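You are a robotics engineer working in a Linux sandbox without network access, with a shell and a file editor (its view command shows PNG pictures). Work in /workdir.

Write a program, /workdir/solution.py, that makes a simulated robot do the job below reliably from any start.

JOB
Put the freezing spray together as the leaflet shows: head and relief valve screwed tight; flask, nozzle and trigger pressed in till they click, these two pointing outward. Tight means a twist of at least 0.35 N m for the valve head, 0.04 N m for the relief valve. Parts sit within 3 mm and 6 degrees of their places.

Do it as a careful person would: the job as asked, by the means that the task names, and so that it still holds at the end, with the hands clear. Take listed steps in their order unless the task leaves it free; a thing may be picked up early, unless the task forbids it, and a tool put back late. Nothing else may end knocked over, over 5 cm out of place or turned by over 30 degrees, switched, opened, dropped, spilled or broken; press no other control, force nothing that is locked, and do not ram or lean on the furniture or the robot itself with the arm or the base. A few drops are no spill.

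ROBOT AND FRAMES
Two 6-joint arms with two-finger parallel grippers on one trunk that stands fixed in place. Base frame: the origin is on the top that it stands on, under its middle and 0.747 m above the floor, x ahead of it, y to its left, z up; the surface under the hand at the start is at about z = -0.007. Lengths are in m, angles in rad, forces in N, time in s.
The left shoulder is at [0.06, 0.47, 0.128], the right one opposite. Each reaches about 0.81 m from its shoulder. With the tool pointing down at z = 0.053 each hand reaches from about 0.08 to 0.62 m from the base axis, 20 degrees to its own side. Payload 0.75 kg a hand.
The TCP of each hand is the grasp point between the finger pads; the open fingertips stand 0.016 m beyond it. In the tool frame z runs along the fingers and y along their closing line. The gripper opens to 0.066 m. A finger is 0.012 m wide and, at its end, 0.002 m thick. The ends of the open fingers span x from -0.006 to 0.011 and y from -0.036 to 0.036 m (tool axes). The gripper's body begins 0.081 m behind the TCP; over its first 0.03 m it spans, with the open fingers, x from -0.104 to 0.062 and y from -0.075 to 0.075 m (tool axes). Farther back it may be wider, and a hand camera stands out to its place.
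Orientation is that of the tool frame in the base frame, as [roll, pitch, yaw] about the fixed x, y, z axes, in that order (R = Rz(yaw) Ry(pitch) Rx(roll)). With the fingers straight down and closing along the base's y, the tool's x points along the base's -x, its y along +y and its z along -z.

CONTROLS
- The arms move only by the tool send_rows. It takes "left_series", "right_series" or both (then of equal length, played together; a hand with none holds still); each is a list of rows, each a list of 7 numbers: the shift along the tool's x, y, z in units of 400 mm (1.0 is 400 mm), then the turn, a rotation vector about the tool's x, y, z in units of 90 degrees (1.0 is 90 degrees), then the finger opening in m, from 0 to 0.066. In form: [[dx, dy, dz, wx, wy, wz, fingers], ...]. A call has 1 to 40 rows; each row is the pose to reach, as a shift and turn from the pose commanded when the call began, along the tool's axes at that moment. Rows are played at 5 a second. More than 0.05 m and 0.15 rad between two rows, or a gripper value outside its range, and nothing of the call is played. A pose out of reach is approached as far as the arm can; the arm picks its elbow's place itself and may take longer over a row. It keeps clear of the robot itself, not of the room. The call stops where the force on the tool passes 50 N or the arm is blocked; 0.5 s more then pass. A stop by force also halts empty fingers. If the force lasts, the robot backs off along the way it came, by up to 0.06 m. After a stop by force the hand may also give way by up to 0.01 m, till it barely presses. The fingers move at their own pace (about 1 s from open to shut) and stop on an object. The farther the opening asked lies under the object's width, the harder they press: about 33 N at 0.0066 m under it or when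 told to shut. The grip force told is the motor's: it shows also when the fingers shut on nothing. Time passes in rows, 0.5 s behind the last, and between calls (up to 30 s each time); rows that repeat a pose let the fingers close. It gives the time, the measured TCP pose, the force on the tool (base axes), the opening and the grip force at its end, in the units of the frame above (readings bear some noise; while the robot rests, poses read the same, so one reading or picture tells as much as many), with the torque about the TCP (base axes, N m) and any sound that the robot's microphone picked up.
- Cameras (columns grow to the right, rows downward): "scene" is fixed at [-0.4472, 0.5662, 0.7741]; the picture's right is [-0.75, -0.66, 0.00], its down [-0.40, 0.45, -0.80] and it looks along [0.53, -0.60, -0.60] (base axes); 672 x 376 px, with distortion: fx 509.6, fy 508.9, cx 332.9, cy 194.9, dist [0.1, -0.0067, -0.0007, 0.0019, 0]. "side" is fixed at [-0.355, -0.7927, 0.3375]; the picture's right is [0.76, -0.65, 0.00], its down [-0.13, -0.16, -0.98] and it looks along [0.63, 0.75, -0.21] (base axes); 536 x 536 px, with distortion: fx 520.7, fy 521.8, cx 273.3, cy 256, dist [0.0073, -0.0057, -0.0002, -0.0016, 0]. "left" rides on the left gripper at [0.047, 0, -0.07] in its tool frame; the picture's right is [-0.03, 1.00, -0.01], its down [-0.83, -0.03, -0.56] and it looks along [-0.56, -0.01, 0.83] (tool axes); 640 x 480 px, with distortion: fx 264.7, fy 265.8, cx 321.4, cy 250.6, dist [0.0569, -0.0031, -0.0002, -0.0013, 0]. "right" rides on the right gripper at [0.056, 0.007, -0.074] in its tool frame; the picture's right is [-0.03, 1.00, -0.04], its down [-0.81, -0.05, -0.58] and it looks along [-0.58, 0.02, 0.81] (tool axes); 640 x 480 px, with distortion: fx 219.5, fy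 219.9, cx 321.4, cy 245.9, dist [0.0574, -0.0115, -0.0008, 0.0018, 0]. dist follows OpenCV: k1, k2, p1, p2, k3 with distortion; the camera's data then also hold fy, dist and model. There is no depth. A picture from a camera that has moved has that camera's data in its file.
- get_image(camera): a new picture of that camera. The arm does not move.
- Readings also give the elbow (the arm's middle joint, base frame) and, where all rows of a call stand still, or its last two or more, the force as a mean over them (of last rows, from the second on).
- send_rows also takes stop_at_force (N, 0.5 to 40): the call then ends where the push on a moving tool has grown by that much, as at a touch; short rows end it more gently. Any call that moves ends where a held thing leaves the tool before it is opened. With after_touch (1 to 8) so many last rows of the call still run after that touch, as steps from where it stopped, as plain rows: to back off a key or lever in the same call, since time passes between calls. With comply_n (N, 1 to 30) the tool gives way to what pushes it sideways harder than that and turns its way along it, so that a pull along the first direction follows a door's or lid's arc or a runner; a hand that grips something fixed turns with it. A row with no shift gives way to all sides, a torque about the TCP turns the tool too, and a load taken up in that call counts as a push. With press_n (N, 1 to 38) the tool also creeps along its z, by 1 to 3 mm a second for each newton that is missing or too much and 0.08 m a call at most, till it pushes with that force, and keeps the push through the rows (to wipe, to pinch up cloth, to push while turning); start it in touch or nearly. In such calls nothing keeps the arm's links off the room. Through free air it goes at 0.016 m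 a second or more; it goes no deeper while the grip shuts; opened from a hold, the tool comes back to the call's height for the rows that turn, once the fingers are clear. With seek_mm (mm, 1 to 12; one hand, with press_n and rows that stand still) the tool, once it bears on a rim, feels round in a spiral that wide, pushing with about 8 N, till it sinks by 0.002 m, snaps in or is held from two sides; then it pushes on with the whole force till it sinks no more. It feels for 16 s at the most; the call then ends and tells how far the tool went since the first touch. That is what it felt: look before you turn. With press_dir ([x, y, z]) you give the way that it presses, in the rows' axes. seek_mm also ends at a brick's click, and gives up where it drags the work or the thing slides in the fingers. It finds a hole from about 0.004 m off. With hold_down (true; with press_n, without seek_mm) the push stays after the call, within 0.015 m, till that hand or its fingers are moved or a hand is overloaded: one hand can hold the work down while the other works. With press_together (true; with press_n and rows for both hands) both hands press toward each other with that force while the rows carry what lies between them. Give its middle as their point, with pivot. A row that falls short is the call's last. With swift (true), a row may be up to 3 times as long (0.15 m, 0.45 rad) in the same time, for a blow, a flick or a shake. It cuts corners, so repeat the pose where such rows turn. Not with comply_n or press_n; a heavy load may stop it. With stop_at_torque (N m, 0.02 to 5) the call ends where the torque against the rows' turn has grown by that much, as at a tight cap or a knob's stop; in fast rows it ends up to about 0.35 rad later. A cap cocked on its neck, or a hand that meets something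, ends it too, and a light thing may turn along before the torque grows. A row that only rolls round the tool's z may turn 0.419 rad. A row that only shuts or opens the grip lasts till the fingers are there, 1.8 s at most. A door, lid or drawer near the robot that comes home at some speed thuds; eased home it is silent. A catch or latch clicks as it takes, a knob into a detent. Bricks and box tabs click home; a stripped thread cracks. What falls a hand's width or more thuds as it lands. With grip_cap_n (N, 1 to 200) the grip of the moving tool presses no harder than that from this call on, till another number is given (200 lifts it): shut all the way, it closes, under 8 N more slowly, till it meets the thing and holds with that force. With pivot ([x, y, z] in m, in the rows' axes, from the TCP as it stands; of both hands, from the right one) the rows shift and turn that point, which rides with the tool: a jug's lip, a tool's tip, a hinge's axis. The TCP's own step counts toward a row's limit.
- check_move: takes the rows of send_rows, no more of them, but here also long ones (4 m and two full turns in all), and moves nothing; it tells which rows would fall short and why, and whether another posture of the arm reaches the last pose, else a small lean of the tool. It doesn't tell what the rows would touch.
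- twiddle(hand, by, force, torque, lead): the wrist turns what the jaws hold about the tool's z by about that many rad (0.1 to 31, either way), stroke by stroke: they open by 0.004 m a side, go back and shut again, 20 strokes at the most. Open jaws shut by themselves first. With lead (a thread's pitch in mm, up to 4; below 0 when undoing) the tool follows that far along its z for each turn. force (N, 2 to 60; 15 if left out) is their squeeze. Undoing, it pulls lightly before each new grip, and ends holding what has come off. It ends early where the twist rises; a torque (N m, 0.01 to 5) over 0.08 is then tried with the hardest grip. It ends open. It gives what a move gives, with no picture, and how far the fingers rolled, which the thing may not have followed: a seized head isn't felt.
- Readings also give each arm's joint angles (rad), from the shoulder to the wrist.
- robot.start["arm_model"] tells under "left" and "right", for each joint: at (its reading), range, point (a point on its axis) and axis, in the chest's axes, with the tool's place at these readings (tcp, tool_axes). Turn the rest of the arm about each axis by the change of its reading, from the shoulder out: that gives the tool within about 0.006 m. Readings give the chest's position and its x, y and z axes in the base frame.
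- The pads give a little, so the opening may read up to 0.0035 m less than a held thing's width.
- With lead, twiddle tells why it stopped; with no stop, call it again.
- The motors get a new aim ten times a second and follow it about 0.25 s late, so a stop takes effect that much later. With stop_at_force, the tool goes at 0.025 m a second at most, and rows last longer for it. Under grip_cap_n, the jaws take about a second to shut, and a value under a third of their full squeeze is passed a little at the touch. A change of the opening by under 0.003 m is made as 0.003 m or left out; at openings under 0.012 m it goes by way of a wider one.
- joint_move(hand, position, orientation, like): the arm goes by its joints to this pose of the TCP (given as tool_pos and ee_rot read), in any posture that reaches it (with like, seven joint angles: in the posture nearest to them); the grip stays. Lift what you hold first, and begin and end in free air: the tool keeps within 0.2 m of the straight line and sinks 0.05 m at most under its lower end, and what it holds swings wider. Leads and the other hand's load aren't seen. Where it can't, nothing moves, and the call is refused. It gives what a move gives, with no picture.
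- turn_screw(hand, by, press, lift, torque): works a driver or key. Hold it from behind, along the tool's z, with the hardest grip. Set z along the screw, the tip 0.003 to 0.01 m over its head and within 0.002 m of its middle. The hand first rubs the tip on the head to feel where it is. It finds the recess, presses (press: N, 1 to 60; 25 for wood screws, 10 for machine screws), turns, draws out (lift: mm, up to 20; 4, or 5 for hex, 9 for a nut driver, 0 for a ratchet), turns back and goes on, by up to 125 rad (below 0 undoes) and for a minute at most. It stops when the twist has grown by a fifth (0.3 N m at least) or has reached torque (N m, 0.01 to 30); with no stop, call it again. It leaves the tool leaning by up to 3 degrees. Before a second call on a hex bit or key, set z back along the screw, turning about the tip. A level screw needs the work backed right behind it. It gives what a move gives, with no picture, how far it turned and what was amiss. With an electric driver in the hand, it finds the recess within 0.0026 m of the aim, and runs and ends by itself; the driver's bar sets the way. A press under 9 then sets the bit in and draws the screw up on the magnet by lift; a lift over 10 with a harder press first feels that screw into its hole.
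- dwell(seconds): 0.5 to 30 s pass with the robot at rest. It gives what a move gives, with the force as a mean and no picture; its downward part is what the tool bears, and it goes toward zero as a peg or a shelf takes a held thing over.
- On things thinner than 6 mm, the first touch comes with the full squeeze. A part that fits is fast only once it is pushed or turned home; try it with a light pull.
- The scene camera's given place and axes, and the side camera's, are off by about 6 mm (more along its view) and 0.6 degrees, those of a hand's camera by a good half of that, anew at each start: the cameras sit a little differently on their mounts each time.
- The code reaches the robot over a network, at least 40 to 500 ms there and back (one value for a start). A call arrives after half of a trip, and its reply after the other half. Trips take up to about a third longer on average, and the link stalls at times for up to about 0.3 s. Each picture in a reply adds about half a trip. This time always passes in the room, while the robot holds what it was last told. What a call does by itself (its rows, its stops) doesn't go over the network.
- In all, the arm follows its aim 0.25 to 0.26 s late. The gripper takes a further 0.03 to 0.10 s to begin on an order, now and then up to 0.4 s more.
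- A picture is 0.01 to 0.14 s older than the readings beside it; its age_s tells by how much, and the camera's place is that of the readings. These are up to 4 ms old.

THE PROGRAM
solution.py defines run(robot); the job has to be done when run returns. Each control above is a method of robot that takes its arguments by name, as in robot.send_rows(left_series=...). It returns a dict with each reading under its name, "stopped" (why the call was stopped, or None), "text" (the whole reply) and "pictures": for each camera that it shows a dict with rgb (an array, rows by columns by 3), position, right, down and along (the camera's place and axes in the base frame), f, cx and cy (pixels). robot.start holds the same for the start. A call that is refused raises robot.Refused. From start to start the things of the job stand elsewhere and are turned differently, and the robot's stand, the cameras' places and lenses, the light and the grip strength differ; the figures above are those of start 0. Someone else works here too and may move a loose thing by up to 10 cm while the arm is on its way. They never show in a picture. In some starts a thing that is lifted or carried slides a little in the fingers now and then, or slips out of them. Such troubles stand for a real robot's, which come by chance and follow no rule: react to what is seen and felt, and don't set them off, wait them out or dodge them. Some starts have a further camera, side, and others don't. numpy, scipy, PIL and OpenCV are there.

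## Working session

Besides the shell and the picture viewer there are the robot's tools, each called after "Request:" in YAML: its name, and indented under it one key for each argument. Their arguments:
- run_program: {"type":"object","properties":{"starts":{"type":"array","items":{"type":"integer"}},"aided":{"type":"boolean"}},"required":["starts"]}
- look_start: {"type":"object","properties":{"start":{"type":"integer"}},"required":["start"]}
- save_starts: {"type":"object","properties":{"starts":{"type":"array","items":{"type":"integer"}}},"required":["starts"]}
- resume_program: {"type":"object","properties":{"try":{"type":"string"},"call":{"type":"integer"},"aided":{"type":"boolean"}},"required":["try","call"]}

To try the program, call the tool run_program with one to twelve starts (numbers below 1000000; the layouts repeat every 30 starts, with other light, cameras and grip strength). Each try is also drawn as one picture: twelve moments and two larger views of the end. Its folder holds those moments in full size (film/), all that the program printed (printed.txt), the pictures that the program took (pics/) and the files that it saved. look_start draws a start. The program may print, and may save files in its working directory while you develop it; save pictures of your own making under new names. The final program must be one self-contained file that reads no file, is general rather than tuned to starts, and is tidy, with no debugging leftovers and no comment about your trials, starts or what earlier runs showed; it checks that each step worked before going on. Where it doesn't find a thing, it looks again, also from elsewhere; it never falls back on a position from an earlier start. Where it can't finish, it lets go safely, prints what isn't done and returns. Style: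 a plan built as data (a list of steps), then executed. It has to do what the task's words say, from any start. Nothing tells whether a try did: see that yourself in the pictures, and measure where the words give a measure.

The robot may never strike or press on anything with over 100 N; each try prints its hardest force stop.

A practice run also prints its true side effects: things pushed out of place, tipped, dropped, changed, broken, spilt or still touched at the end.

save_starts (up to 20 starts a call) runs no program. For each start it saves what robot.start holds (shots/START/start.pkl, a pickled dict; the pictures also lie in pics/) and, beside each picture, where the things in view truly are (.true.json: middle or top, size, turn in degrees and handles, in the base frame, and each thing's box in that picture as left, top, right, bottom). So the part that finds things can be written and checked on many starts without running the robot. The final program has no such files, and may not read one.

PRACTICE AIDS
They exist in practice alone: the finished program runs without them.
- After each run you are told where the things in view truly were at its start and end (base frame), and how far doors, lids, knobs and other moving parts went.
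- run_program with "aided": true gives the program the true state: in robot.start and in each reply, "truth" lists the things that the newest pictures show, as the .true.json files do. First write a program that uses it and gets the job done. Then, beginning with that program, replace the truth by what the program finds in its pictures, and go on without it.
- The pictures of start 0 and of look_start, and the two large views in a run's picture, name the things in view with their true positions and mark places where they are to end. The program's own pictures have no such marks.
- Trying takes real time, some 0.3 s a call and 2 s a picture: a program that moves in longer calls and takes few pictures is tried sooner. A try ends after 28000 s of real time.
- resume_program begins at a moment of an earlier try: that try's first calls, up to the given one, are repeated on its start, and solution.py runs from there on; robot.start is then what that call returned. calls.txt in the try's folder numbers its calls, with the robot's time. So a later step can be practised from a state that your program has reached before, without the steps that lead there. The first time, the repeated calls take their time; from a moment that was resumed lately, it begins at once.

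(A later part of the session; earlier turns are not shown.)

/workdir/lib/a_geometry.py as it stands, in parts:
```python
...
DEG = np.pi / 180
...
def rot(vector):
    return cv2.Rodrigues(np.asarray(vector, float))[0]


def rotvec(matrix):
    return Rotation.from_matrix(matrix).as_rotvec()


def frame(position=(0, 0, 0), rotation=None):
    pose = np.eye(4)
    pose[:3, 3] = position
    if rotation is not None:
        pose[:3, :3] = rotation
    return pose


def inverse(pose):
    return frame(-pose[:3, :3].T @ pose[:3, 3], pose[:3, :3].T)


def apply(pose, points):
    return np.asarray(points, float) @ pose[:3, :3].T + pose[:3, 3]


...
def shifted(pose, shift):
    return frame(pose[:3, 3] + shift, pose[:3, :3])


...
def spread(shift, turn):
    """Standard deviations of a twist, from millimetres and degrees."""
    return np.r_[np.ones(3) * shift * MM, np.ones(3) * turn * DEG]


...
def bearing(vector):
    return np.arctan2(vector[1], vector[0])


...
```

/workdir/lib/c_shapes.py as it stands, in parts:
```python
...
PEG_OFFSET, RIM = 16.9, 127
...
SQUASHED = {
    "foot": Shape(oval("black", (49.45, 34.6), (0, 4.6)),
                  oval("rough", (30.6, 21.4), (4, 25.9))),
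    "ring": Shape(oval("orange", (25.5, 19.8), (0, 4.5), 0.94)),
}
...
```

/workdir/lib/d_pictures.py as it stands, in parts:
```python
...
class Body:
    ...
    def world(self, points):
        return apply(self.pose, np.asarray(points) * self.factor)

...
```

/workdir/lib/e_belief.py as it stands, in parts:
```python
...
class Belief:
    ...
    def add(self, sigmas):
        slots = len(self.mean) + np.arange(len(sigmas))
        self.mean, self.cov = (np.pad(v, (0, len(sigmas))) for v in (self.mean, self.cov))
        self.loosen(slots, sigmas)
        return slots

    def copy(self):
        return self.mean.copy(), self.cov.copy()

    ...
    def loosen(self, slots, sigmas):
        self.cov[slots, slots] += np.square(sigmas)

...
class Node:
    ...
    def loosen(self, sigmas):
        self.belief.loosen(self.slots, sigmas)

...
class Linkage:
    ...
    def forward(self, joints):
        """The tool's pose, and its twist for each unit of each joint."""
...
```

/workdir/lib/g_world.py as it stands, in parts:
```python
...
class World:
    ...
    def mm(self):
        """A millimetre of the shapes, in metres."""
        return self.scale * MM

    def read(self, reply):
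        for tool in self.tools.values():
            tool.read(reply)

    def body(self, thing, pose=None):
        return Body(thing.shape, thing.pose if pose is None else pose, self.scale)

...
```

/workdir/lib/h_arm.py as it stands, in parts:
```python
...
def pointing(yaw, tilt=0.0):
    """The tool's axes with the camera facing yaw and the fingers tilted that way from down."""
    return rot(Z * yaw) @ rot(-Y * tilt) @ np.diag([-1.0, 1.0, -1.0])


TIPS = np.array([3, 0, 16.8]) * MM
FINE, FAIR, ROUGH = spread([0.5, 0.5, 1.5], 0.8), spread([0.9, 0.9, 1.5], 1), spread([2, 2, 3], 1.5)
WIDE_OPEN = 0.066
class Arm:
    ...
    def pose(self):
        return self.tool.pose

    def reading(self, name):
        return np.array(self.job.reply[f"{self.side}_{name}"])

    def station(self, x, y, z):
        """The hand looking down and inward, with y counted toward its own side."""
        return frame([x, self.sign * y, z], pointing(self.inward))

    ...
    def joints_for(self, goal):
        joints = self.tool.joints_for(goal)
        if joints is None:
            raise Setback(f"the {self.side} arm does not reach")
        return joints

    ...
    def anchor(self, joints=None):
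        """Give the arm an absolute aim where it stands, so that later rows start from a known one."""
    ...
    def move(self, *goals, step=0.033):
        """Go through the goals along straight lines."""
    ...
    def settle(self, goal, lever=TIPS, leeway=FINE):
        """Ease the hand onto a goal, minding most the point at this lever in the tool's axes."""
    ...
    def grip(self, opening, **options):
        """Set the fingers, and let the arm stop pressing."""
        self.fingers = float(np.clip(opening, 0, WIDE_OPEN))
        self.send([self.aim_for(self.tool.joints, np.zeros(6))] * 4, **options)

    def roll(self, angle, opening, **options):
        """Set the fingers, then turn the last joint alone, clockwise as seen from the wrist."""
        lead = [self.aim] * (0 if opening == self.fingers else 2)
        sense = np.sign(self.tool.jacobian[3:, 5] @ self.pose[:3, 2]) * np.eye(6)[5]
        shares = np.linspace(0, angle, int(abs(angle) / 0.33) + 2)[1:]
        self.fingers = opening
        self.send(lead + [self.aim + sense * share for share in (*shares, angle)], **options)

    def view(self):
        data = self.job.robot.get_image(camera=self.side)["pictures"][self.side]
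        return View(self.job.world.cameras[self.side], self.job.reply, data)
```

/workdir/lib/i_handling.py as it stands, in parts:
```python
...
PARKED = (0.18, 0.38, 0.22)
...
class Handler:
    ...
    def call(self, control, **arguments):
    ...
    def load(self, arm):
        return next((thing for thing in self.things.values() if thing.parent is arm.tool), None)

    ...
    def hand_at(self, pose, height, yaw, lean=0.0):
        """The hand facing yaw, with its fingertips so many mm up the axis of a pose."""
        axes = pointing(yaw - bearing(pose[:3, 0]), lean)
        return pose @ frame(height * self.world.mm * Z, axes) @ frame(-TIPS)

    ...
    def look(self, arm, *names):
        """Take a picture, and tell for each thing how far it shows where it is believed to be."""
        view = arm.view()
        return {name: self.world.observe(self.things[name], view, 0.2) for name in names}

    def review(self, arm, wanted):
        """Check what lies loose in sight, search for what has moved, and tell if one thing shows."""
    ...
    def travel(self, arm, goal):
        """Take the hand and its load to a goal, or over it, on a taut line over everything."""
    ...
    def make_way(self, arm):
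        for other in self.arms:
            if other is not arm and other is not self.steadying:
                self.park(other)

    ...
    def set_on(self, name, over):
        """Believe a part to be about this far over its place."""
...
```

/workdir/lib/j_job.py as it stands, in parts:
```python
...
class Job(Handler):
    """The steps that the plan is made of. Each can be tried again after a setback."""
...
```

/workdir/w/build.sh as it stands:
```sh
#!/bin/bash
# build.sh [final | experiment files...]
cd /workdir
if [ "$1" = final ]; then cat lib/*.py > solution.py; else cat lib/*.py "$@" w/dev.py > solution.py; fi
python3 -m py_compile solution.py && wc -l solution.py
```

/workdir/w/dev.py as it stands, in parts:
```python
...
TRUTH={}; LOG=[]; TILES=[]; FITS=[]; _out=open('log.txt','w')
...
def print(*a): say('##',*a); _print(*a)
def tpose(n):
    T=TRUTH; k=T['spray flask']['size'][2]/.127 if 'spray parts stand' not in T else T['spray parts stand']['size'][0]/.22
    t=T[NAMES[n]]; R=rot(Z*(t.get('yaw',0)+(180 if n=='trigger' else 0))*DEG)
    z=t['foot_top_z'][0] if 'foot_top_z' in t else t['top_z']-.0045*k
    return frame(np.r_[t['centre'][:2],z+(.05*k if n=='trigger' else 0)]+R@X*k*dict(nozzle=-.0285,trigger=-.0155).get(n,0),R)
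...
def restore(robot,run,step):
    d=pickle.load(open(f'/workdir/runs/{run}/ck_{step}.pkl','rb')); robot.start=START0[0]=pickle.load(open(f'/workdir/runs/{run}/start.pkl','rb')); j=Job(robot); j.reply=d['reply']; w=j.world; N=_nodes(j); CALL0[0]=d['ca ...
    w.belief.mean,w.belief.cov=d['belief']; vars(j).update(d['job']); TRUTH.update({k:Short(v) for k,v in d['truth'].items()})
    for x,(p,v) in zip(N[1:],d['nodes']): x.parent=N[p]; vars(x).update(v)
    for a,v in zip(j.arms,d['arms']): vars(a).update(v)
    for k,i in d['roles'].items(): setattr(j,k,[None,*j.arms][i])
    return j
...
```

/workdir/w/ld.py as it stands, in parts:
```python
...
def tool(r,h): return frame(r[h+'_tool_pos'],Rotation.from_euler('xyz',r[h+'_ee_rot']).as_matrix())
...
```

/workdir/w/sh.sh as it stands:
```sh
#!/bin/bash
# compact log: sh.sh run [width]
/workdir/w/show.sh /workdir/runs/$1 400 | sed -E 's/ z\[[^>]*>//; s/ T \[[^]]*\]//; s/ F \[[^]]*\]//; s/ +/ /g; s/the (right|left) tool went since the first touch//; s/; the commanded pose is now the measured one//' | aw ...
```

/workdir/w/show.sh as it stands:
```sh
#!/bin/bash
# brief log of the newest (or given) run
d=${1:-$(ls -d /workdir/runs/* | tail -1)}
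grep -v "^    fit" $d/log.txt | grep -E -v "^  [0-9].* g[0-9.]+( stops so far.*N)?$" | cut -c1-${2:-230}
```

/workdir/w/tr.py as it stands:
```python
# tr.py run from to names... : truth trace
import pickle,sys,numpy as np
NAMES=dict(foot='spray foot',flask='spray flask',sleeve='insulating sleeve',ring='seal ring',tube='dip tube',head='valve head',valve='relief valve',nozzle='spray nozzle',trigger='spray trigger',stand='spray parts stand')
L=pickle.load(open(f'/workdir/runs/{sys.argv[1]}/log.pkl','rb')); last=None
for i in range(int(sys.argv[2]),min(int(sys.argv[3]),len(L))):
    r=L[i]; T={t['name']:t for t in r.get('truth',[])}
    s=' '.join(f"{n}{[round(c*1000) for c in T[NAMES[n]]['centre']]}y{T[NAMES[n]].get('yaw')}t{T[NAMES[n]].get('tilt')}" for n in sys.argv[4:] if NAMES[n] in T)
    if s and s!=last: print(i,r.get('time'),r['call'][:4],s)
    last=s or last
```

```bash
cd /workdir && grep -n "left the tool" runs/0*/log.txt | grep -v "##" | sed -E 's/ F \[[^]]*\] T \[[^]]*\]//; s/stopped in//; s/the held thing.*//' | cut -c1-130; w/sh.sh 043_start29 130 | sed -n '/== 1 /,/== 2 /p' | grep -v "^search.*True"; w/sh.sh 043_start19 130 | sed -n '/== 1 /,/== 3 /p' | grep -v "^search.*True"
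```

```text
runs/011_start0/log.txt:214:  139 t171.1  {right: 6} [ 112.7 -152.1   42.2] op43.2 g0.0  row 4 (right hand): 
runs/011_start0/log.txt:230:<run_path>.Setback:  row 4 (right hand): 
runs/011_start0/log.txt:234:<run_path>.Setback:  row 4 (right hand): 
runs/026_start0/log.txt:22:  19 t684.9  {right: 23, stop_at_torque: 0.25} [138.3 -11.6 147.7] op0.0 g22.3  row 23 (right hand): 
runs/026_start0/log.txt:23:STOP  row 23 (right hand): 
runs/026_start0/log.txt:99:  83 t756.3  {right: 4} [164.7 -23.3 144.9] op0.0 g24.4  row 4 (right hand): 
runs/026_start0/log.txt:109:<run_path>.Setback:  row 4 (right hand): 
runs/026_start0/log.txt:113:<run_path>.Setback:  row 4 (right hand): 
runs/032_start1/log.txt:82:  70 t137.5  {left: 6} [ 92.1 196.6  45.2] op48.8 g6.2  row 4 (left hand): 
runs/032_start7/log.txt:41:  31 t80.1  {right: 4} [150.3 -95.8  22.9] op49.9 g5.8  row 4 (right hand): 
runs/032_start7/log.txt:71:  52 t112.6  {right: 4} [150.1 -95.1  24.2] op50.5 g5.2  row 4 (right hand): 
runs/043_start19/log.txt:69:  57 t100.9  {left: 10} [141.5 -18.  136.7] op0.0 g25.8  row 7 (left hand): 
runs/043_start28/log.txt:778:  509 t793.1  {left: 8, grip_cap_n: 24} [105.2  16.7 166.7] op0.0 g2.5  row 8 (left hand): 
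runs/043_start29/log.txt:48:  42 t91.9  {left: 4} [ 59.3 115.9  65.8] op0.0 g26.0  row 4 (left hand): 
== 1 set_foot call 21 real 189 k 0.981
in hand foot swing 45 [ 4.9 -19.3 11.3] [19.8 -4.7] op -2.6
 42 t91.9 {left: 4} [ 59.3 115.9 65.8] op0.0 g26.0 stopped in row 4 (left hand): the held thing left the tool
## Setback (stand the foot where both hands reach it): stopped in row 4 (left hand): the held thing left the tool
== None recover call 42 real 227 k 0.974
== 1 set_foot call 46 real 231 k 0.975
in hand foot swing 15 [ 0.9 -15.9 5. ] [ 5.7 -0.4] op -2.2
sink left -2.1 False
seen 
== 2 mount flask call 75 real 270 k 0.973
== 1 set_foot call 21 real 167 k 0.963
in hand foot swing 0 [ -1.7 -18.1 -1.6] [-4.9 2. ] op -1.9
sink left 6.2 False
## Setback (stand the foot where both hands reach it): the foot caught on its way in
== None recover call 54 real 217 k 0.971
 57 t100.9 {left: 10} [141.5 -18. 136.7] op0.0 g25.8 stopped in row 7 (left hand): the held thing left the tool
== 1 set_foot call 57 real 221 k 0.971
## Setback (stand the foot where both hands reach it): the foot does not show in the fingers
== None recover call 69 real 233 k 0.971
== 1 set_foot call 73 real 236 k 0.971
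in hand foot swing -0 [ 0.3 -17. 2. ] [0.5 0.4] op -1.9
sink left 3.1 False
seen 
== 2 mount flask call 114 real 280 k 0.969
in hand flask swing 15 [ 0.4 -0. -0.3] [ 0.2 -0.3] op -0.5
sink left 11.7 False
## Setback (press the flask into the foot): the flask caught on its way in
== None recover call 155 real 325 k 0.968
== 2 mount flask call 158 real 328 k 0.968
sink left 1.1 False
 177 t245.2 {left: 3} [132.6 -21.2 115.3] op32.1 g33.5 heard: snap
seen flask[ 0.1 0. -0.1]t0 / flask[0. 0. 0.3]y-4t0 
== 3 mount sleeve call 183 real 356 k 0.969
```

```bash
cd /workdir && export OMP_NUM_THREADS=1; cat > w/hold.py <<'E'
# hold.py run from to name side: where the thing truly is, relative to the read TCP
import pickle,sys,numpy as np
exec(open('/workdir/w/tr.py').read().split('L=pickle')[0])
L=pickle.load(open(f'/workdir/runs/{sys.argv[1]}/log.pkl','rb')); s=sys.argv[5]; last=None
for i in range(int(sys.argv[2]),min(int(sys.argv[3]),len(L))):
    r=L[i]; t={t['name']:t for t in r.get('truth',[])}.get(NAMES[sys.argv[4]])
    if t and 'time' in r:
        d=((np.array(t['centre'])-r[s+'_tool_pos'])*1000).round(); v=np.r_[d,t.get('tilt') or 0,r[s+'_opening']*1000]
        if last is None or abs(v-last).max()>1.5: print(i,r['time'],f"z{r[s+'_tool_pos'][2]*1000:.0f}",d,f"t{t.get('tilt')} op{r[s+'_opening']*1000:.1f} g{r[s+'_gripper_force']:.0f}",r.get('heard') or ''); last=v
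E
python w/hold.py 043_start29 28 46 foot left; echo; python w/hold.py 043_start19 28 72 foot left; echo; w/sh.sh 043_start17 100 | sed -n '/== 1 /,/== 2 /p' | grep -v "^search.*True" | head -8
```

```text
28 76.4 z28 [-13. -11. -22.] t0 op22.7 g0 
30 77.9 z26 [-13. -11. -20.] t0 op22.7 g0 
31 79.0 z23 [-13. -12. -17.] t0 op22.7 g0 
36 84.6 z25 [-12. -11. -19.] t0 op22.7 g0 
38 87.2 z25 [-13. -12. -19.] t0 op4.3 g33 
42 91.9 z66 [ -1.   2. -60.] t0 op0.0 g26 
44 94.3 z66 [ -1.   2. -60.] t0 op11.9 g0 
45 96.2 z174 [   0.   -0. -168.] t0 op11.9 g0 

28 71.2 z44 [-32.   0. -40.] t0 op21.9 g0 
29 72.8 z23 [-34.   2. -19.] t0 op21.9 g0 
31 74.0 z16 [-32.  -1. -12.] t0 op21.9 g0 
34 77.0 z16 [-33.   1. -12.] t0 op21.9 g0 
37 79.9 z19 [-32.   1. -15.] t0 op21.9 g0 
39 82.2 z19 [-32.   0. -15.] t0 op4.9 g33 
43 86.2 z32 [-31.   2. -21.] t4 op4.6 g33 
49 91.6 z25 [-31.   3. -20.] t2 op4.3 g33 
51 93.6 z24 [-31.   3. -20.] t0 op4.3 g32 
57 100.9 z137 [  47.    0. -133.] t0 op0.0 g26 
58 105.1 z214 [  12. -399. -210.] t0 op0.0 g26 
59 109.6 z48 [ 45.   1. -44.] t0 op0.0 g26 
60 111.0 z42 [ 46.   2. -38.] t0 op0.0 g26 
61 111.9 z40 [ 45.   1. -36.] t0 op0.0 g26 
62 112.9 z35 [ 46.  -0. -31.] t0 op0.0 g26 
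63 113.9 z33 [ 45.   1. -29.] t0 op0.0 g26 
70 119.7 z32 [ 45.  -1. -28.] t0 op0.0 g26 
71 121.1 z32 [ 45.  -1. -28.] t0 op11.9 g0 

== 1 set_foot call 21 real 177 k 0.993
in hand foot swing -0 [ 0.2 -18.8 -8.5] [-9.4 2.3] op -1.4
sink left 8.9 False
## Setback (stand the foot where both hands reach it): the foot caught on its way in
== None recover call 49 real 226 k 0.994
== 1 set_foot call 52 real 231 k 0.994
sink left 7.4 False
## Setback (stand the foot where both hands reach it): the foot caught on its way in
```

```bash
cd /workdir && cat > w/x2.py <<'E'

def run(robot):
    j=restore(robot,'043_start19',1); arm=j.arms[0]; foot=j.things['foot']; mm=j.world.mm
    def rs(label):
        t=TRUTH['spray foot']; print(label,f"op{arm.tool.opening/mm:.1f} g{arm.reading('gripper_force')}",(tpose('foot')[:3,3]-apply(arm.pose,TIPS))*1000,t['tilt'],t['foot_top_z'],t['size'],arm.reading('ft_force'))
    for a in j.arms: a.anchor()
    j.make_way(arm); SQUASHED.pop('foot')
    def at(z): return j.hand_at(foot.pose,z,arm.inward)
    j.travel(arm,at(90)); j.review(arm,'foot')
    for z,op in((16,39),(16,36),(12,40)):
        arm.fingers=16*mm
        arm.settle(at(40),leeway=FAIR); foot.loosen(spread([2,2,0],0)); j.look(arm,'foot')
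        arm.settle(at(z),leeway=FAIR); rs('down')
        arm.grip(op*mm); rs('spread')
        arm.move(at(z+25),step=.008); rs('up'); arm.view()
        arm.move(shifted(at(z+25),.04*Y),at(z+25)); j.call('dwell',seconds=10); rs('later')
        arm.move(at(z),step=.008); arm.grip(16*mm)
E
w/build.sh w/x2.py
```

```text
2045 solution.py
```

Request:
resume_program:
  try: "043_start19"
  call: 21
  aided: true

```text
start 19: the program ran to its end; ended at 116 s after 48 calls; force stops 0; side effects: none; picture: runs/047_start19/film.png
truly, at the start (base frame, m): spray foot middle [0.154, 0.015, 0.004], turned -53.0 degrees; insulating sleeve middle [0.027, 0.297, 0.027], turned -82.0 degrees; seal ring middle [0.218, -0.199, 0.009]; dip tube middle [0.294, -0.206, 0.053], turned 4.0 degrees; spray flask middle [0.038, 0.099, 0.053], turned -104.0 degrees; valve head middle [-0.012, 0.176, 0.015], turned -69.0 degrees; relief valve middle [0.238, -0.287, 0.014], turned -8.0 degrees; spray nozzle middle [0.257, -0.348, 0.038], turned -75.0 degrees; spray trigger middle [0.336, -0.32, 0.034], turned 113.0 degrees; spray parts stand middle [0.269, -0.262, 0.041], turned -75.0 degrees; leaflet middle [0.337, 0.158, 0.118], turned -84.0 degrees; drying beads tub middle [0.602, -0.542, 0.036], turned -101.0 degrees
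truly, at the end (base frame, m): spray foot middle [0.154, 0.014, 0.004], turned -53.0 degrees; insulating sleeve middle [0.027, 0.297, 0.027], turned -82.0 degrees; seal ring middle [0.218, -0.199, 0.009]; dip tube middle [0.294, -0.206, 0.053], turned 4.0 degrees; spray flask middle [0.038, 0.099, 0.053], turned -104.0 degrees; valve head middle [-0.012, 0.176, 0.015], turned -69.0 degrees; relief valve middle [0.238, -0.287, 0.014], turned -8.0 degrees; spray nozzle middle [0.257, -0.348, 0.038], turned -75.0 degrees; spray trigger middle [0.336, -0.32, 0.034], turned 113.0 degrees; leaflet middle [0.337, 0.158, 0.118], turned -84.0 degrees; spray parts stand middle [0.269, -0.262, 0.041], turned -75.0 degrees
down op16.5 g0.1 [ -6.   -2.5 -18.5] 0 [-0.009, 0.016] [0.096, 0.096, 0.025] [-3.2 13.8  1.3]
spread op34.2 g0.0 [ -5.6  -2.4 -18.9] 0 [-0.009, 0.016] [0.096, 0.096, 0.025] [-1.6  3.  -1.6]
up op34.2 g0.1 [ -5.1  -2.4 -19.5] 1 [0.01, 0.037] [0.096, 0.096, 0.025] [  1.4  -0.7 -11.2]
later op34.2 g0.0 [ -5.4  -2.4 -18.5] 0 [0.015, 0.04] [0.096, 0.096, 0.025] [-3.5 19.3 -2.2]
down op16.3 g0.1 [ -5.7  -2.7 -20.2] 0 [-0.009, 0.016] [0.096, 0.096, 0.025] [-2.4  8.2  2.6]
spread op35.6 g0.0 [ -5.3  -2.4 -20.2] 0 [-0.009, 0.016] [0.096, 0.096, 0.025] [-0.2 -3.8  0. ]
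up op35.9 g0.1 [ -4.9  -4.6 -40.5] 0 [-0.009, 0.016] [0.096, 0.096, 0.025] [-0.7  3.1 -9.4]
later op35.9 g0.1 [ -6.1  -1.1 -42.8] 0 [-0.009, 0.016] [0.096, 0.096, 0.025] [-3.  21.2 -0.7]
down op16.0 g0.0 [ -5.2  -2.5 -16.6] 0 [-0.009, 0.016] [0.096, 0.096, 0.025] [-2.  10.4  2.7]
spread op31.1 g0.1 [ -4.8  -3.2 -16.2] 0 [-0.008, 0.017] [0.096, 0.096, 0.025] [-2.7 16.2 -5.2]
up op31.1 g0.0 [ -4.9  -2.6 -16.9] 1 [0.008, 0.035] [0.096, 0.096, 0.025] [ -2.1   1.1 -12.6]
later op31.1 g0.1 [ -5.9  -3.  -16.6] 0 [0.013, 0.038] [0.096, 0.096, 0.025] [-3.2 20.6 -3.2]
49 calls, 72 s, cpu 2 s
```

```bash
cd /workdir && cat w/ring.py; python w/ring.py 043_start22 043_start28 043_start6 043_start29 038_start0 | cut -c1-420; python - <<'E'
import pickle
L=pickle.load(open('/workdir/runs/043_start22/log.pkl','rb'))
for r in L[::-1]:
    T={t['name']:t for t in r.get('truth',[])}
    if 'seal ring' in T and 'spray flask' in T: print(r.get('time'),T['seal ring'],T['spray flask']['centre']); break
E
```

```text
import pickle,numpy as np,sys
np.set_printoptions(precision=1,suppress=True,linewidth=200)
for run in sys.argv[1:]:
    L=pickle.load(open(f'/workdir/runs/{run}/log.pkl','rb')); R=[]
    for i,r in enumerate(L):
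        T={t['name']:t for t in r.get('truth',[])}
        if not all(n in T for n in('seal ring','spray flask','valve head','dip tube')): continue
        t,f,h=T['seal ring'],T['spray flask'],T['valve head']
        if np.hypot(*(np.subtract(t['centre'],f['centre'])[:2]))>.012 or f['tilt']>0 or t['top_z']>f['foot_top_z'][1]-.01: continue
        on=np.hypot(*(np.subtract(h['centre'],f['centre'])[:2]))<.004 and h['centre'][2]<.145
        o=np.r_[(np.array(f['centre'][:2])+2*np.array((h if on else f)['centre'][:2]))/3,f['foot_top_z'][1]]
        c=(np.array(t['corners'])-o)*1000; s=np.linalg.lstsq(np.c_[2*c[:,:2],np.ones(4)],(c[:,:2]**2).sum(1),rcond=None)[0]
        R.append([i,on*(h['foot_top_z'][0]-o[2])*1000,*((t['centre']-o)*1000),*s[:2],np.sqrt(s[2]+s[0]**2+s[1]**2),*np.sort(np.hypot(*c[:,:2].T)),c[:,2].min(),c[:,2].max()])
    R=np.array(R); print(run,'call headz centre circum r radii zmin zmax')
    for c in np.array_split(R,min(8,len(R))): print(c.mean(0))
    print(R[-1])
043_start22 call headz centre circum r radii zmin zmax
[344.5   0.    1.    1.  -20.    0.7   1.6  21.6  20.2  20.8  21.8  23.5 -21.  -18.4]
[398.5   0.    0.4   1.1 -20.    0.6   1.4  21.7  20.6  21.   21.8  23.6 -21.  -18. ]
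[453.4 -10.6   1.8  -0.3 -19.9   1.5  -0.3  21.7  20.3  21.1  22.6  23.3 -21.  -18. ]
[507.5 -15.6   1.5   0.1 -19.2   1.3  -0.1  21.7  20.3  20.9  22.6  23.2 -21.  -18.8]
[561.5 -17.9  -0.6  -3.  -19.9  -0.1  -3.4  22.1  19.3  19.8  23.9  25.2 -21.2 -20.9]
[617.4 -17.6  -0.6  -3.  -19.5  -0.3  -3.1  22.1  19.5  20.   23.9  24.9 -21.4 -20.1]
[684.4 -17.9  -2.4  -0.8 -19.8  -2.1  -1.1  22.4  19.4  20.3  24.7  25.3 -21.3 -18.3]
[739.5 -18.   -3.    2.  -20.   -3.2   1.5  22.5  19.2  20.4  25.2  25.5 -21.  -18. ]
[766.  -18.   -3.    2.  -20.   -3.1   1.6  22.4  19.2  20.4  25.1  25.6 -21.  -18. ]
043_start28 call headz centre circum r radii zmin zmax
[233.5   0.    0.7  -2.  -18.    0.3  -1.8  21.   19.4  20.3  21.6  23.  -19.9 -16.9]
[289.5   0.    0.4  -2.  -18.    0.5  -1.5  21.   19.2  20.4  21.7  22.8 -20.  -17. ]
[345.5  -8.8   1.3  -1.7 -18.3   1.8  -1.4  20.9  18.9  19.8  21.6  23.3 -20.2 -17.2]
[402.9 -15.4   0.3  -1.4 -19.    0.2  -1.5  21.1  18.8  20.2  21.7  23.4 -19.  -17.7]
[460.5 -17.   -2.9   0.2 -19.   -4.   -0.5  21.4  17.9  20.5  21.1  25.8 -21.  -18. ]
[518.9 -17.1  -3.    0.4 -19.   -3.6   0.   21.3  18.1  20.5  21.7  25.2 -20.4 -17.5]
[577.  -17.7  -0.2   3.  -19.   -0.5   3.4  21.4  18.3  20.8  22.2  25.2 -20.7 -17.7]
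[632.1 -17.9   0.    3.  -19.   -0.9   3.8  21.5  18.1  20.9  21.8  26.  -20.9 -17.9]
[660.  -17.    0.    3.  -19.   -1.    3.5  21.3  18.   20.4  21.2  25.2 -20.  -17. ]
043_start6 call headz centre circum r radii zmin zmax
[224.    0.   -1.8   0.  -19.   -1.8  -0.2  21.3  19.7  20.9  22.   23.  -21.  -20.1]
[279.    0.   -0.6  -1.4 -19.   -0.5  -1.1  21.5  20.   21.2  22.1  23.1 -21.  -18.9]
[334.  -12.   -0.   -1.6 -19.1  -0.2  -1.4  21.4  20.   21.2  21.8  22.8 -19.5 -17.7]
[389.  -16.5  -0.9  -1.4 -19.3  -0.7  -1.5  21.6  19.6  20.3  22.5  24.2 -20.2 -18.7]
[444.5 -17.3  -3.4  -1.7 -19.3  -2.7  -2.1  21.9  19.3  19.6  23.   25.9 -20.9 -18.4]
[503.5 -17.4  -2.9   1.1 -19.3  -2.9   0.3  21.7  19.   19.4  22.5  25.8 -21.  -20.7]
[559.  -17.2  -3.    2.  -19.   -3.1   1.8  21.7  19.   19.   23.   25.7 -21.  -21. ]
[614.  -17.3  -2.5   2.1 -19.1  -2.6   1.9  21.7  19.   19.4  23.1  25.3 -21.  -19. ]
[641.  -17.   -2.    2.  -19.   -2.3   2.1  21.9  19.   20.1  23.   25.5 -21.  -18. ]
043_start29 call headz centre circum r radii zmin zmax
[273.5   0.   -1.    1.  -20.   -1.    1.3  22.   20.1  21.6  22.6  23.7 -21.  -21. ]
[331.5   0.    0.    1.  -20.   -0.    1.7  21.9  20.   21.7  22.3  23.3 -21.  -19.3]
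[389.7 -11.7   0.9   1.4 -19.9   0.7   1.4  22.   20.4  21.8  22.3  23.7 -20.4 -18. ]
[450.2 -17.5   2.   -0.8 -19.8   1.8  -0.7  22.2  20.   20.7  23.3  25.  -21.3 -19.1]
[508.9 -18.    0.1   0.3 -20.   -0.1   0.3  22.4  19.8  20.5  23.7  25.7 -21.5 -19.4]
[569.5 -18.4  -1.2   0.2 -19.9  -1.2   0.2  22.4  19.4  20.6  23.6  26.1 -21.9 -19.9]
[628.9 -17.5  -0.9   3.3 -19.3  -0.7   3.1  22.3  19.5  20.4  24.1  25.7 -21.2 -18.7]
[703.6 -17.7  -0.4   3.  -19.5  -0.6   2.6  22.1  19.6  20.5  23.7  24.9 -21.  -18. ]
[756.  -18.    0.    2.  -19.   -0.3   2.6  22.2  19.3  21.1  23.8  24.8 -21.  -18. ]
038_start0 call headz centre circum r radii zmin zmax
[161.5   0.    0.9  -1.9 -19.8   1.4  -2.4  22.3  19.9  21.5  22.   25.5 -21.7 -18.8]
[223.5  -3.    0.7  -2.  -20.    1.3  -2.5  22.1  19.7  21.5  22.   25.1 -22.  -19. ]
[353.1 -13.3   0.7  -1.6 -20.    0.9  -1.7  22.1  20.3  21.6  22.1  24.2 -21.5 -18.5]
[587.4 -16.7   0.9  -1.7 -20.    1.   -2.   22.   20.   21.4  22.2  24.4 -21.1 -18.9]
[666.3 -18.   -1.7  -0.1 -20.   -1.9  -0.3  22.1  20.1  20.5  23.5  25.4 -22.  -19.2]
[736.8 -18.1  -2.    2.1 -20.   -2.5   1.6  22.1  19.9  20.5  23.5  25.4 -21.6 -18.5]
[818.  -18.   -2.    2.5 -20.   -2.5   1.8  22.1  19.7  20.5  23.6  25.5 -21.1 -18. ]
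[879.  -18.   -2.6   2.  -20.   -2.5   1.4  22.1  19.7  20.7  23.7  25.2 -22.  -18.9]
[909.  -18.   -2.    2.  -20.   -2.6   1.7  22.1  20.1  20.2  23.8  25.5 -22.  -19. ]
1211.7 {'name': 'seal ring', 'centre': [0.116, -0.014, 0.105], 'corners': [[0.138, -0.013, 0.104], [0.106, 0.006, 0.107], [0.094, -0.018, 0.104], [0.123, -0.036, 0.104]], 'top_z': 0.107} [0.119, -0.016, 0.063]
```

```bash
cd /workdir && cat > w/cen.py <<'E'
import pickle,numpy as np,sys
np.set_printoptions(precision=1,suppress=True,linewidth=200)
for run in sys.argv[1:]:
    L=pickle.load(open(f'/workdir/runs/{run}/log.pkl','rb'))
    def off(r):
        T={t['name']:t for t in r.get('truth',[])}
        if 'seal ring' not in T or 'spray flask' not in T: return None
        t,f=T['seal ring'],T['spray flask']; o=np.r_[f['centre'][:2],f['foot_top_z'][1]]; c=(np.array(t['corners'])-o)*1000
        s=np.linalg.lstsq(np.c_[2*c[:,:2],np.ones(4)],(c[:,:2]**2).sum(1),rcond=None)[0]
        return ((t['centre']-o)[:2]*1000+s[:2])/2
    for i,r in enumerate(L):
        for s in('left','right'):
            rows=r['kw'].get(s+'_series')
            if rows and .0395<rows[-1][6]<.0437 and len(rows)==4 and r[s+'_tool_pos'][2]<.135 and off(r) is not None and np.hypot(*off(r))<8:
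                y=r[s+'_ee_rot'][2]; u=np.array([-np.sin(y),np.cos(y)])
                print(run,i,f"cmd {rows[-1][6]*1000:.1f} op {r[s+'_opening']*1000:.1f} g{r[s+'_gripper_force']}",'along closing line',*[f'{off(L[j])@u:.1f}' for j in(i-1,i,i+1)],off(L[i+1]))
E
python w/cen.py 043_start22 043_start28 043_start6 043_start29
```

```text
043_start22 338 cmd 42.5 op 40.9 g2.3 along closing line 1.3 1.0 1.3 [0.7 1.2]
043_start22 344 cmd 42.5 op 42.8 g0.1 along closing line -0.3 -0.3 -0.2 [1.  1.5]
043_start28 230 cmd 41.0 op 41.1 g0.0 along closing line 0.9 0.8 0.8 [ 0.8 -1.8]
043_start28 241 cmd 41.0 op 41.4 g1.4 along closing line -1.8 -1.1 -5.5 [ 2.9 -4.9]
043_start6 212 cmd 41.7 op 40.2 g2.2 along closing line -1.5 -1.4 -0.9 [-1.3  0. ]
043_start6 222 cmd 41.7 op 40.0 g2.2 along closing line -1.0 -1.3 -1.3 [-1.9 -0. ]
043_start29 262 cmd 42.6 op 43.2 g0.8 along closing line -0.9 -0.3 -0.3 [-1.6  1.1]
043_start29 273 cmd 42.6 op 40.7 g1.3 along closing line -2.0 -0.9 -1.0 [-0.2  1.3]
```

```bash
cd /workdir && grep -h "== 5 \|== 6 \|== 7 \|== 8 \|== 9 " runs/043_start6/log.txt; cat > w/x2.py <<'E'

def run(robot):
    j=restore(robot,'043_start6',5); arm=j.worker; ring,flask=j.things['ring'],j.things['flask']; mm=j.world.mm
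    def rs(label):
        t,f=TRUTH['seal ring'],TRUTH['spray flask']; o=np.r_[f['centre'][:2],f['foot_top_z'][1]]; c=(np.array(t['corners'])-o)*1000
        s=np.linalg.lstsq(np.c_[2*c[:,:2],np.ones(4)],(c[:,:2]**2).sum(1),rcond=None)[0]
        print(label,f"op{arm.tool.opening/mm:.1f} g{arm.reading('gripper_force')} tips",(apply(arm.pose,TIPS*Z)-flask.pose[:3,3])/mm,'true',(t['centre']-o)*1000,s[:2],'est',(ring.pose-flask.pose)[:3,3]/mm)
    def see():
        j.set_on('ring',0); j.look(arm,*j.mounted); j.look(o,*j.mounted)
    for a in j.arms: a.anchor()
    o=j.holder; neck=j.world.body(flask).world(110*Z)
    j.travel(o, frame(neck, pointing(bearing(neck-o.tool.shoulder))) @ frame([0.2, 0, 0.01], rot(-25 * DEG * Y)))
    yaw=arm.inward+np.pi/4
    j.travel(arm,j.hand_at(flask.pose,RIM,yaw)); j.look(arm,*j.mounted)
    for a,z,op in((0,105.6,40),(1,105.6,40),(0,104.5,40),(1,104.5,40)):
        y=yaw-a*np.pi/2
        arm.settle(j.hand_at(flask.pose,109,y)@frame(TIPS*X),leeway=FAIR); see()
        arm.settle(j.hand_at(flask.pose,z,y)@frame(TIPS*X),leeway=spread(.5,1.5)); rs('at')
        arm.roll(0,op*mm); see(); rs('shut')
        arm.roll(0,WIDE_OPEN); see(); rs('open')
    j.call('dwell',seconds=30); see(); rs('later')
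E
w/build.sh w/x2.py
```

```text
== 5 mount tube call 226 real 571 k 0.957
== 6 mount head call 273 real 642 k 0.956
== 7 steady call 318 real 735 k 0.957
== 8 screw head call 331 real 759 k 0.957
== 9 screw valve call 405 real 1324 k 0.957
2049 solution.py
```

Request:
resume_program:
  try: "043_start6"
  call: 226
  aided: true

```text
start 6: the program ran to its end; ended at 527 s after 79 calls; force stops 0; side effects: w cryo seal is still touched; picture: runs/048_start6/film.png
truly, at the start (base frame, m): spray foot middle [0.174, 0.056, 0.005], turned -72.0 degrees; insulating sleeve middle [0.115, 0.31, 0.029], turned -75.0 degrees; seal ring middle [0.16, -0.087, 0.01]; dip tube middle [0.237, -0.098, 0.055], turned -101.0 degrees; spray flask middle [0.251, 0.245, 0.054], turned -90.0 degrees; valve head middle [-0.011, 0.148, 0.016], turned -59.0 degrees; relief valve middle [0.176, -0.172, 0.015], turned 176.0 degrees; spray nozzle middle [0.192, -0.239, 0.039], turned -78.0 degrees; spray trigger middle [0.254, -0.199, 0.035], turned 102.0 degrees; leaflet middle [0.43, -0.018, 0.129], turned -92.0 degrees; spray parts stand middle [0.209, -0.153, 0.043], turned -78.0 degrees
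truly, at the end (base frame, m): spray foot middle [0.125, 0.037, 0.005], turned 17.0 degrees; insulating sleeve middle [0.125, 0.037, 0.054], turned -13.0 degrees; seal ring middle [0.126, 0.04, 0.104]; dip tube middle [0.237, -0.098, 0.055], turned -101.0 degrees; spray flask middle [0.125, 0.037, 0.062], turned -86.0 degrees; valve head middle [-0.011, 0.148, 0.016], turned -59.0 degrees; relief valve middle [0.176, -0.172, 0.015], turned 176.0 degrees; spray nozzle middle [0.192, -0.239, 0.039], turned -78.0 degrees; spray trigger middle [0.254, -0.199, 0.035], turned 102.0 degrees; spray parts stand middle [0.209, -0.153, 0.043], turned -78.0 degrees; leaflet middle [0.43, -0.018, 0.129], turned -92.0 degrees
at op69.0 g0.1 tips [ -0.2  -0.9 105.3] true [ -2.   0. -19.] [-1.8 -0.1] est [ -1.   -1.9 106.3]
shut op40.1 g1.6 tips [ -0.9  -0.7 106.3] true [ -1.   0. -19.] [-1.3 -0.5] est [ -2.1  -0.7 105.6]
open op69.0 g0.0 tips [ -0.9   0.2 106.9] true [  1.   0. -19.] [ 1.3 -0. ] est [  0.8  -1.  103.6]
at op69.0 g0.0 tips [ -0.4  -0.3 106. ] true [  1.   0. -19.] [ 1.3 -0. ] est [ -0.8  -1.3 106.8]
shut op40.1 g1.6 tips [ -0.2  -0.1 106.5] true [  1.   0. -19.] [1.2 0.1] est [ -0.3  -0.5 104.9]
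open op69.0 g0.1 tips [ -0.4   0.  106.5] true [  4.  -3. -19.] [ 5.7 -3.6] est [  1.6  -1.1 106. ]
at op69.0 g0.0 tips [ -0.7  -0.6 104.7] true [  2.   5. -19.] [4.6 4.9] est [ -0.2  -0.5 104.9]
shut op40.4 g5.7 tips [  2.    0.9 104.8] true [  0.   4. -19.] [0.2 3.6] est [ -0.2  -0.5 104.9]
open op68.6 g0.1 tips [  1.8   0.8 104.8] true [  1.   4. -19.] [1.4 3.1] est [  0.4   1.9 104.9]
at op68.6 g0.1 tips [ -0.3  -0.7 103.6] true [  1.   4. -19.] [1.4 3.1] est [ -0.    2.  104.6]
CRASH  File "solution.py", line 1078, in send
    raise Setback(reply["stopped"])
<run_path>.Setback: stopped in row 2 (right hand): the held thing left the tool; the commanded pose is now the measured one

80 calls, 266 s, cpu 11 s
```

```bash
cd /workdir && cat w/last.py; ls runs/048_start6/pics | grep -c png; ls runs/048_start6/pics | grep png | tail -24 | tr '\n' ' '; python - <<'E'
import cv2,glob,numpy as np
F=sorted(glob.glob('/workdir/runs/048_start6/pics/*_left.png'))[-10:]; G=sorted(glob.glob('/workdir/runs/048_start6/pics/*_right.png'))[-10:]
def crop(f,w):
    im=cv2.imread(f)[::-1,::-1]; h=cv2.cvtColor(im,cv2.COLOR_BGR2HSV); m=(h[...,0]>4)&(h[...,0]<16)&(h[...,1]>170)&(h[...,2]>90); y,x=np.nonzero(m); cx,cy=(np.percentile(x,[10,90]).mean(),np.percentile(y,[10,90]).mean())
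    return cv2.resize(cv2.getRectSubPix(im.copy(),(w,w*3//4),(cx,cy)),(280,210),interpolation=cv2.INTER_CUBIC)
I=(0,1,2,5,6)
cv2.imwrite('/workdir/w/a.png',np.vstack([np.hstack([crop(F[i],90) for i in I]),np.hstack([crop(G[i],220) for i in I])]))
E
```

```text
# last.py run side count skip
import cv2,glob,numpy as np,sys,os
F=sorted(glob.glob(f'/workdir/runs/{sys.argv[1]}/pics/*_{sys.argv[2]}.png'),key=lambda f:int(os.path.basename(f).split('_')[0]))[-int(sys.argv[3]):][:6]
tl=[cv2.resize(cv2.imread(f)[::-1,::-1][140:380,160:480],(400,300),interpolation=cv2.INTER_CUBIC) for f in F]
cv2.imwrite('/workdir/w/a.png',np.vstack([np.hstack(tl[:3]),np.hstack(tl[3:])]))
22
262_right.png 268_right.png 279_right.png 280_left.png 289_right.png 290_left.png 292_right.png 293_left.png 298_right.png 299_left.png 309_right.png 310_left.png 312_right.png 313_left.png 318_right.png 319_left.png 329_right.png 330_left.png 333_right.png 334_left.png 336_right.png 337_left.png 
```

View /workdir/w/a.png

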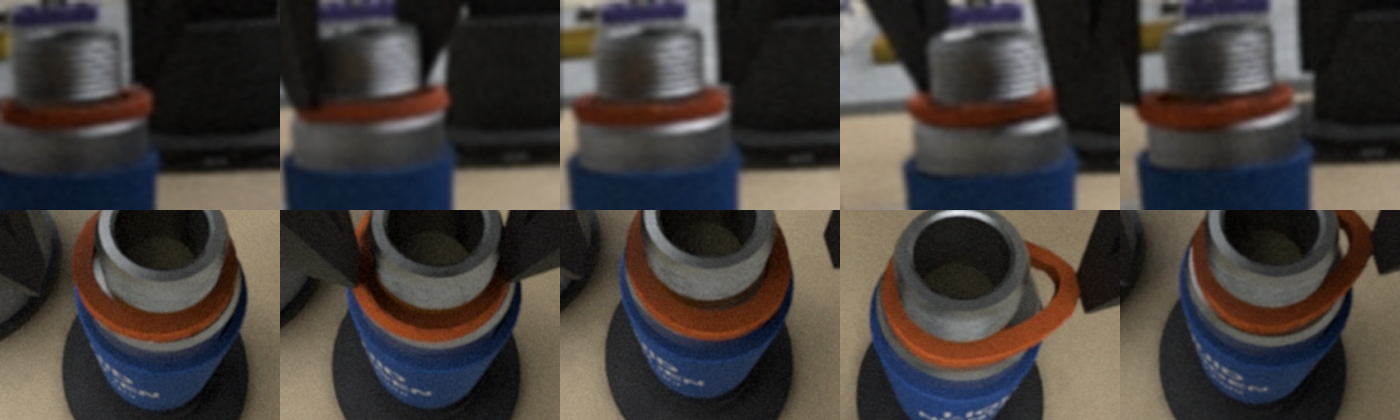

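```bash
cd /workdir
sed -n '45,175p' lib/e_belief.py; grep -n "oval" -A8 lib/b_solids.py | head -14
```

```text
        self.parent, self.nominal = parent, nominal

    def put(self, parent, nominal, sigmas):
        self.parent, self.nominal = parent, nominal
        self.belief.fade(self.slots, 0, sigmas)

    def loosen(self, sigmas):
        self.belief.loosen(self.slots, sigmas)

    def tie(self, local, sigmas):
        """Take it as known, to within these sigmas, that the frame lies here on its parent."""
        slopes, information = self.local_slopes(), np.diag(sigmas ** -2.0)
        self.belief.update(slopes, slopes @ self.belief.cov @ slopes.T, information,
                           information @ twist_between(self.local, local))

    @property
    def local(self):
        return nudged(self.nominal, self.belief.mean[self.slots])

    @property
    def pose(self):
        return self.parent.pose @ self.local if self.parent else self.local

    def local_slopes(self):
        return np.eye(len(self.belief.mean))[self.slots]

    def slopes(self):
        """This frame's twist for each unit of each correction."""
        if not self.parent:
            return self.local_slopes()
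        turn = self.parent.pose[:3, :3]
        return (carried(self.parent.slopes(), turn @ self.local[:3, 3])
                + np.kron(np.eye(2), turn) @ self.local_slopes())


JOINTS = [0, 1, 3, 4, 5, 6]


class Linkage:
    """An arm's kinematics as the motors know them."""

    def __init__(self, model, chest):
        self.rest, self.limits, points, axes = (np.array(model[key], float)[JOINTS]
                                                for key in ("at", "range", "point", "axis"))
        self.points, self.axes = points + chest, unit(axes)
        turn = Rotation.from_matrix(np.transpose(model["tool_axes"])).as_matrix()
        self.tool = frame(np.add(model["tcp"], chest), turn)

    def forward(self, joints):
        """The tool's pose, and its twist for each unit of each joint."""
        pose, points, axes = np.eye(4), [], []
        for point, axis, angle in zip(self.points, self.axes, joints - self.rest):
            points.append(apply(pose, point))
            axes.append(pose[:3, :3] @ axis)
            turn = rot(axis * angle)
            pose = pose @ frame(point - turn @ point, turn)
        pose = pose @ self.tool
        return pose, np.c_[np.cross(axes, pose[:3, 3] - points), axes].T

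    def solve(self, goal, joints):
        """The joint angles near the given ones that reach the goal; None if there are none."""
        for _ in range(40):
            pose, slopes = self.forward(joints)
            miss = twist_between(pose, goal)
            if norm(miss) < 1e-6:
                inside = (joints > self.limits[:, 0] + 0.03) & (joints < self.limits[:, 1] - 0.03)
                return joints if inside.all() else None
            step = np.linalg.solve(slopes.T @ slopes + 1e-5 * np.eye(6), slopes.T @ miss)
            joints = joints + step * min(1, 0.4 / abs(step).max())
        return None


class Tool(Node):
    """Where a hand truly is: its reading, corrected for the errors of the arm."""

    DRIFT = spread(0.7, 0.17)

    def __init__(self, belief, side, start):
        self.side = side
        self.linkage = Linkage(start["arm_model"][side], start["chest position"])
        self.shoulder = self.linkage.points[0]
        mount = Node(belief, None, frame(self.shoulder), spread(8, 0.4))
        super().__init__(belief, mount, sigmas=self.DRIFT)
        self.errors = belief.add([0.03] * 6 + [0.02] * 2)
        self.joints = self.linkage.rest
        self.read(start)

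    def read(self, reply):
        joints = np.array(reply[self.side + "_joint angles"])[JOINTS]
        self.belief.fade(self.slots, np.exp(-norm(joints - self.joints)), self.DRIFT)
        self.joints, self.opening = joints, reply[self.side + "_opening"]
        self.stated = frame(reply[self.side + "_tool_pos"],
                            Rotation.from_euler("xyz", reply[self.side + "_ee_rot"]).as_matrix())
        pose, self.jacobian = self.linkage.forward(joints)
        self.rounding = inverse(pose) @ self.stated

    @staticmethod
    def error_model(jacobian):
        """Each joint is off by a constant; shoulder and elbow also bend with their lever."""
        return np.c_[np.eye(6), np.diag(jacobian[2])[:, 1:3]]

    def true_joints(self):
        return self.joints + self.error_model(self.jacobian) @ self.belief.mean[self.errors]

    @property
    def local(self):
        pose = self.linkage.forward(self.true_joints())[0] @ self.rounding
        return nudged(shifted(pose, -self.shoulder), self.belief.mean[self.slots])

    def local_slopes(self):
        slopes = super().local_slopes()
        jacobian = self.linkage.forward(self.true_joints())[1]
        slopes[:, self.errors] = jacobian @ self.error_model(self.jacobian)
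        return slopes

    def joints_for(self, goal):
        """The joint readings at which the hand truly is at the goal; None if out of reach."""
        goal = nudged(inverse(self.parent.pose) @ goal, -self.belief.mean[self.slots])
        ahead = bearing(goal[:3, 3] - 0.2 * goal[:3, 2])
        roll = wrap(ahead - bearing(goal[:3, 1]) + np.pi / 2)
        sense, tilt = self.linkage.axes[0, 2], np.arctan2(norm(goal[:2, 2]), -goal[2, 2])
        guess = np.array([sense * ahead, 0, 1.6 + 0.7 * tilt, 0, 1.5 - 1.7 * tilt, sense * roll])
        joints = self.linkage.solve(shifted(goal, self.shoulder) @ inverse(self.rounding), guess)
        if joints is None:
            return None
        errors = self.error_model(self.linkage.forward(joints)[1])
        return joints - errors @ self.belief.mean[self.errors]

    def body(self, pose=None, opening=None):
        opening = self.opening if opening is None else opening
        return Body(gripper_shape(round(opening / MM, 1)), self.pose if pose is None else pose)
127:def oval(colour, radii, heights, power=1.0):
128-    angle = np.linspace(0, 2 * np.pi, 32, endpoint=False)
129-    circle = np.c_[np.cos(angle), np.sin(angle)]
130-    return Block(colour, [(*xy, z) for xy in np.sign(circle) * abs(circle) ** power * radii
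131-                          for z in heights])
132-
133-
134-def rod(colour, radius, bottom, top, at=(0, 0, 0), axis=Z):
135-    return Lathe(colour, [(0, bottom), (radius, bottom), (radius, top), (0, top)], at, axis)
```

```bash
cd /workdir && grep -n -B3 "out of reach" runs/043_start26/log.txt | grep -v " fit " | sed -E 's/ F \[[^]]*\] T \[[^]]*\]//' | cut -c1-260 | head -8; python - <<'E'
import pickle,json,glob,numpy as np
L=pickle.load(open('/workdir/runs/043_start26/log.pkl','rb'))
r=[r for r in L if 'out of reach' in r.get('text','')][0]; print(r['left_tool_pos'],r['left_ee_rot'],r['left_joint angles'],[ (t['name'],t['centre']) for t in L[0]['truth'] if t['name'] in('insulating sleeve','spray flask','valve head')])
print(L[0]['arm_model']['left']['range'])
o=[]
for s in range(30):
    T={}
    for f in glob.glob(f'/workdir/shots/{s}/pics/*.true.json'):
        d=json.load(open(f)); d=d if isinstance(d,list) else d.get('things',d)
        for t in d: T[t['name']]=t
    for n,t in T.items():
        r=np.hypot(t['centre'][0]-.06,abs(t['centre'][1])-.47)
        if r<.17 and any(w in n for w in('spray','valve','sleeve','ring','dip')): o.append(f'{s}:{n.split()[-1]} {r*1000:.0f}')
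print(*o,sep=', ')
E
```

```text
129-  111 t165.8  {left: 5} [194.8 391.4  94.8] op66.0 g0.0
131:  113 t166.8  {left: 3} [194.9 391.5  93.5] op66.0 g0.1 left hand out of reach, approached as far as the arm can: row 1 (row 1: the arm would meet the robot's body; short by 0.006 m and 0.0 rad)
--
142-  120 t175.1  {left: 5} [194.2 391.2  95. ] op66.0 g0.0
144:  122 t176.0  {left: 3} [194.3 391.2  92.4] op66.0 g0.1 left hand out of reach, approached as far as the arm can: row 1 (row 1: the arm would meet the robot's body; short by 0.006 m and 0.0 rad)
--
155-  129 t184.3  {left: 5} [194.5 392.2  94.6] op66.0 g0.0
157:  131 t185.2  {left: 3} [194.7 392.1  94.1] op66.0 g0.1 left hand out of reach, approached as far as the arm can: row 1 (row 1: the arm would meet the robot's body; short by 0.007 m and 0.0 rad)
[0.1949, 0.3915, 0.0935] [3.133, -0.025, 1.543] [0.56, -0.599, 0.0, 2.567, -0.028, 1.178, -1.028] [('insulating sleeve', [0.194, 0.393, 0.03]), ('spray flask', [0.257, 0.214, 0.055]), ('valve head', [0.067, 0.283, 0.018])]
[[-3.05433, 3.05433], [-1.81514, 1.22173], [0.0, 0.0], [0.03491, 3.10669], [-3.05433, 3.05433], [-1.8326, 2.19911], [-3.05433, 3.05433]]
3:head 143, 6:sleeve 169, 8:head 168, 8:nozzle 139, 11:nozzle 149, 12:head 143, 13:sleeve 136, 14:head 141, 16:sleeve 165, 16:head 156, 17:sleeve 162, 20:head 139, 23:sleeve 147, 26:sleeve 155, 28:sleeve 167, 29:sleeve 166
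```

```bash
cd /workdir && cat > w/x2.py <<'E'

def run(robot):
    j=Job(robot); arm=j.arms[0]; arm.anchor(arm.joints_for(arm.station(*PARKED))); sh=arm.tool.shoulder; seen=set()
    def ok(p):
        back=inverse(arm.tool.linkage.forward(arm.aim)[0])
        rows=[np.r_[s[:3,3]/.4,rotvec(s[:3,:3])/(np.pi/2),.066].tolist() for s in (back@shifted(p,(.22-p[2,3])*Z),back@p)]
        try: r=robot.check_move(left_series=rows)
        except robot.Refused as e: print(e); return '?'
        key=''.join(c for c in r['text'] if not c.isdigit())
        if key not in seen and len(seen)<5: seen.add(key); print(list(r),r['text'][:330])
        return 'B' if 'body' in r['text'] else 'x' if 'short by' in r['text'] else '.'
    for b,r,z,lean in [(-30,.155,.066,0),(-30,.135,.066,0),(-80,.135,.066,0),(-30,.14,.022,0),(-80,.14,.022,0),(-30,.17,.022,0),(-30,.2,.022,0),(-30,.14,.022,15),(-30,.14,.022,-15)]:
        print(b,r,z,lean,''.join(ok(frame([sh[0]+r*np.cos(b*DEG),sh[1]+r*np.sin(b*DEG),z],pointing((b+y)*DEG,lean*DEG))) for y in range(-165,166,15)))
E
w/build.sh w/x2.py
```

```text
2041 solution.py
```

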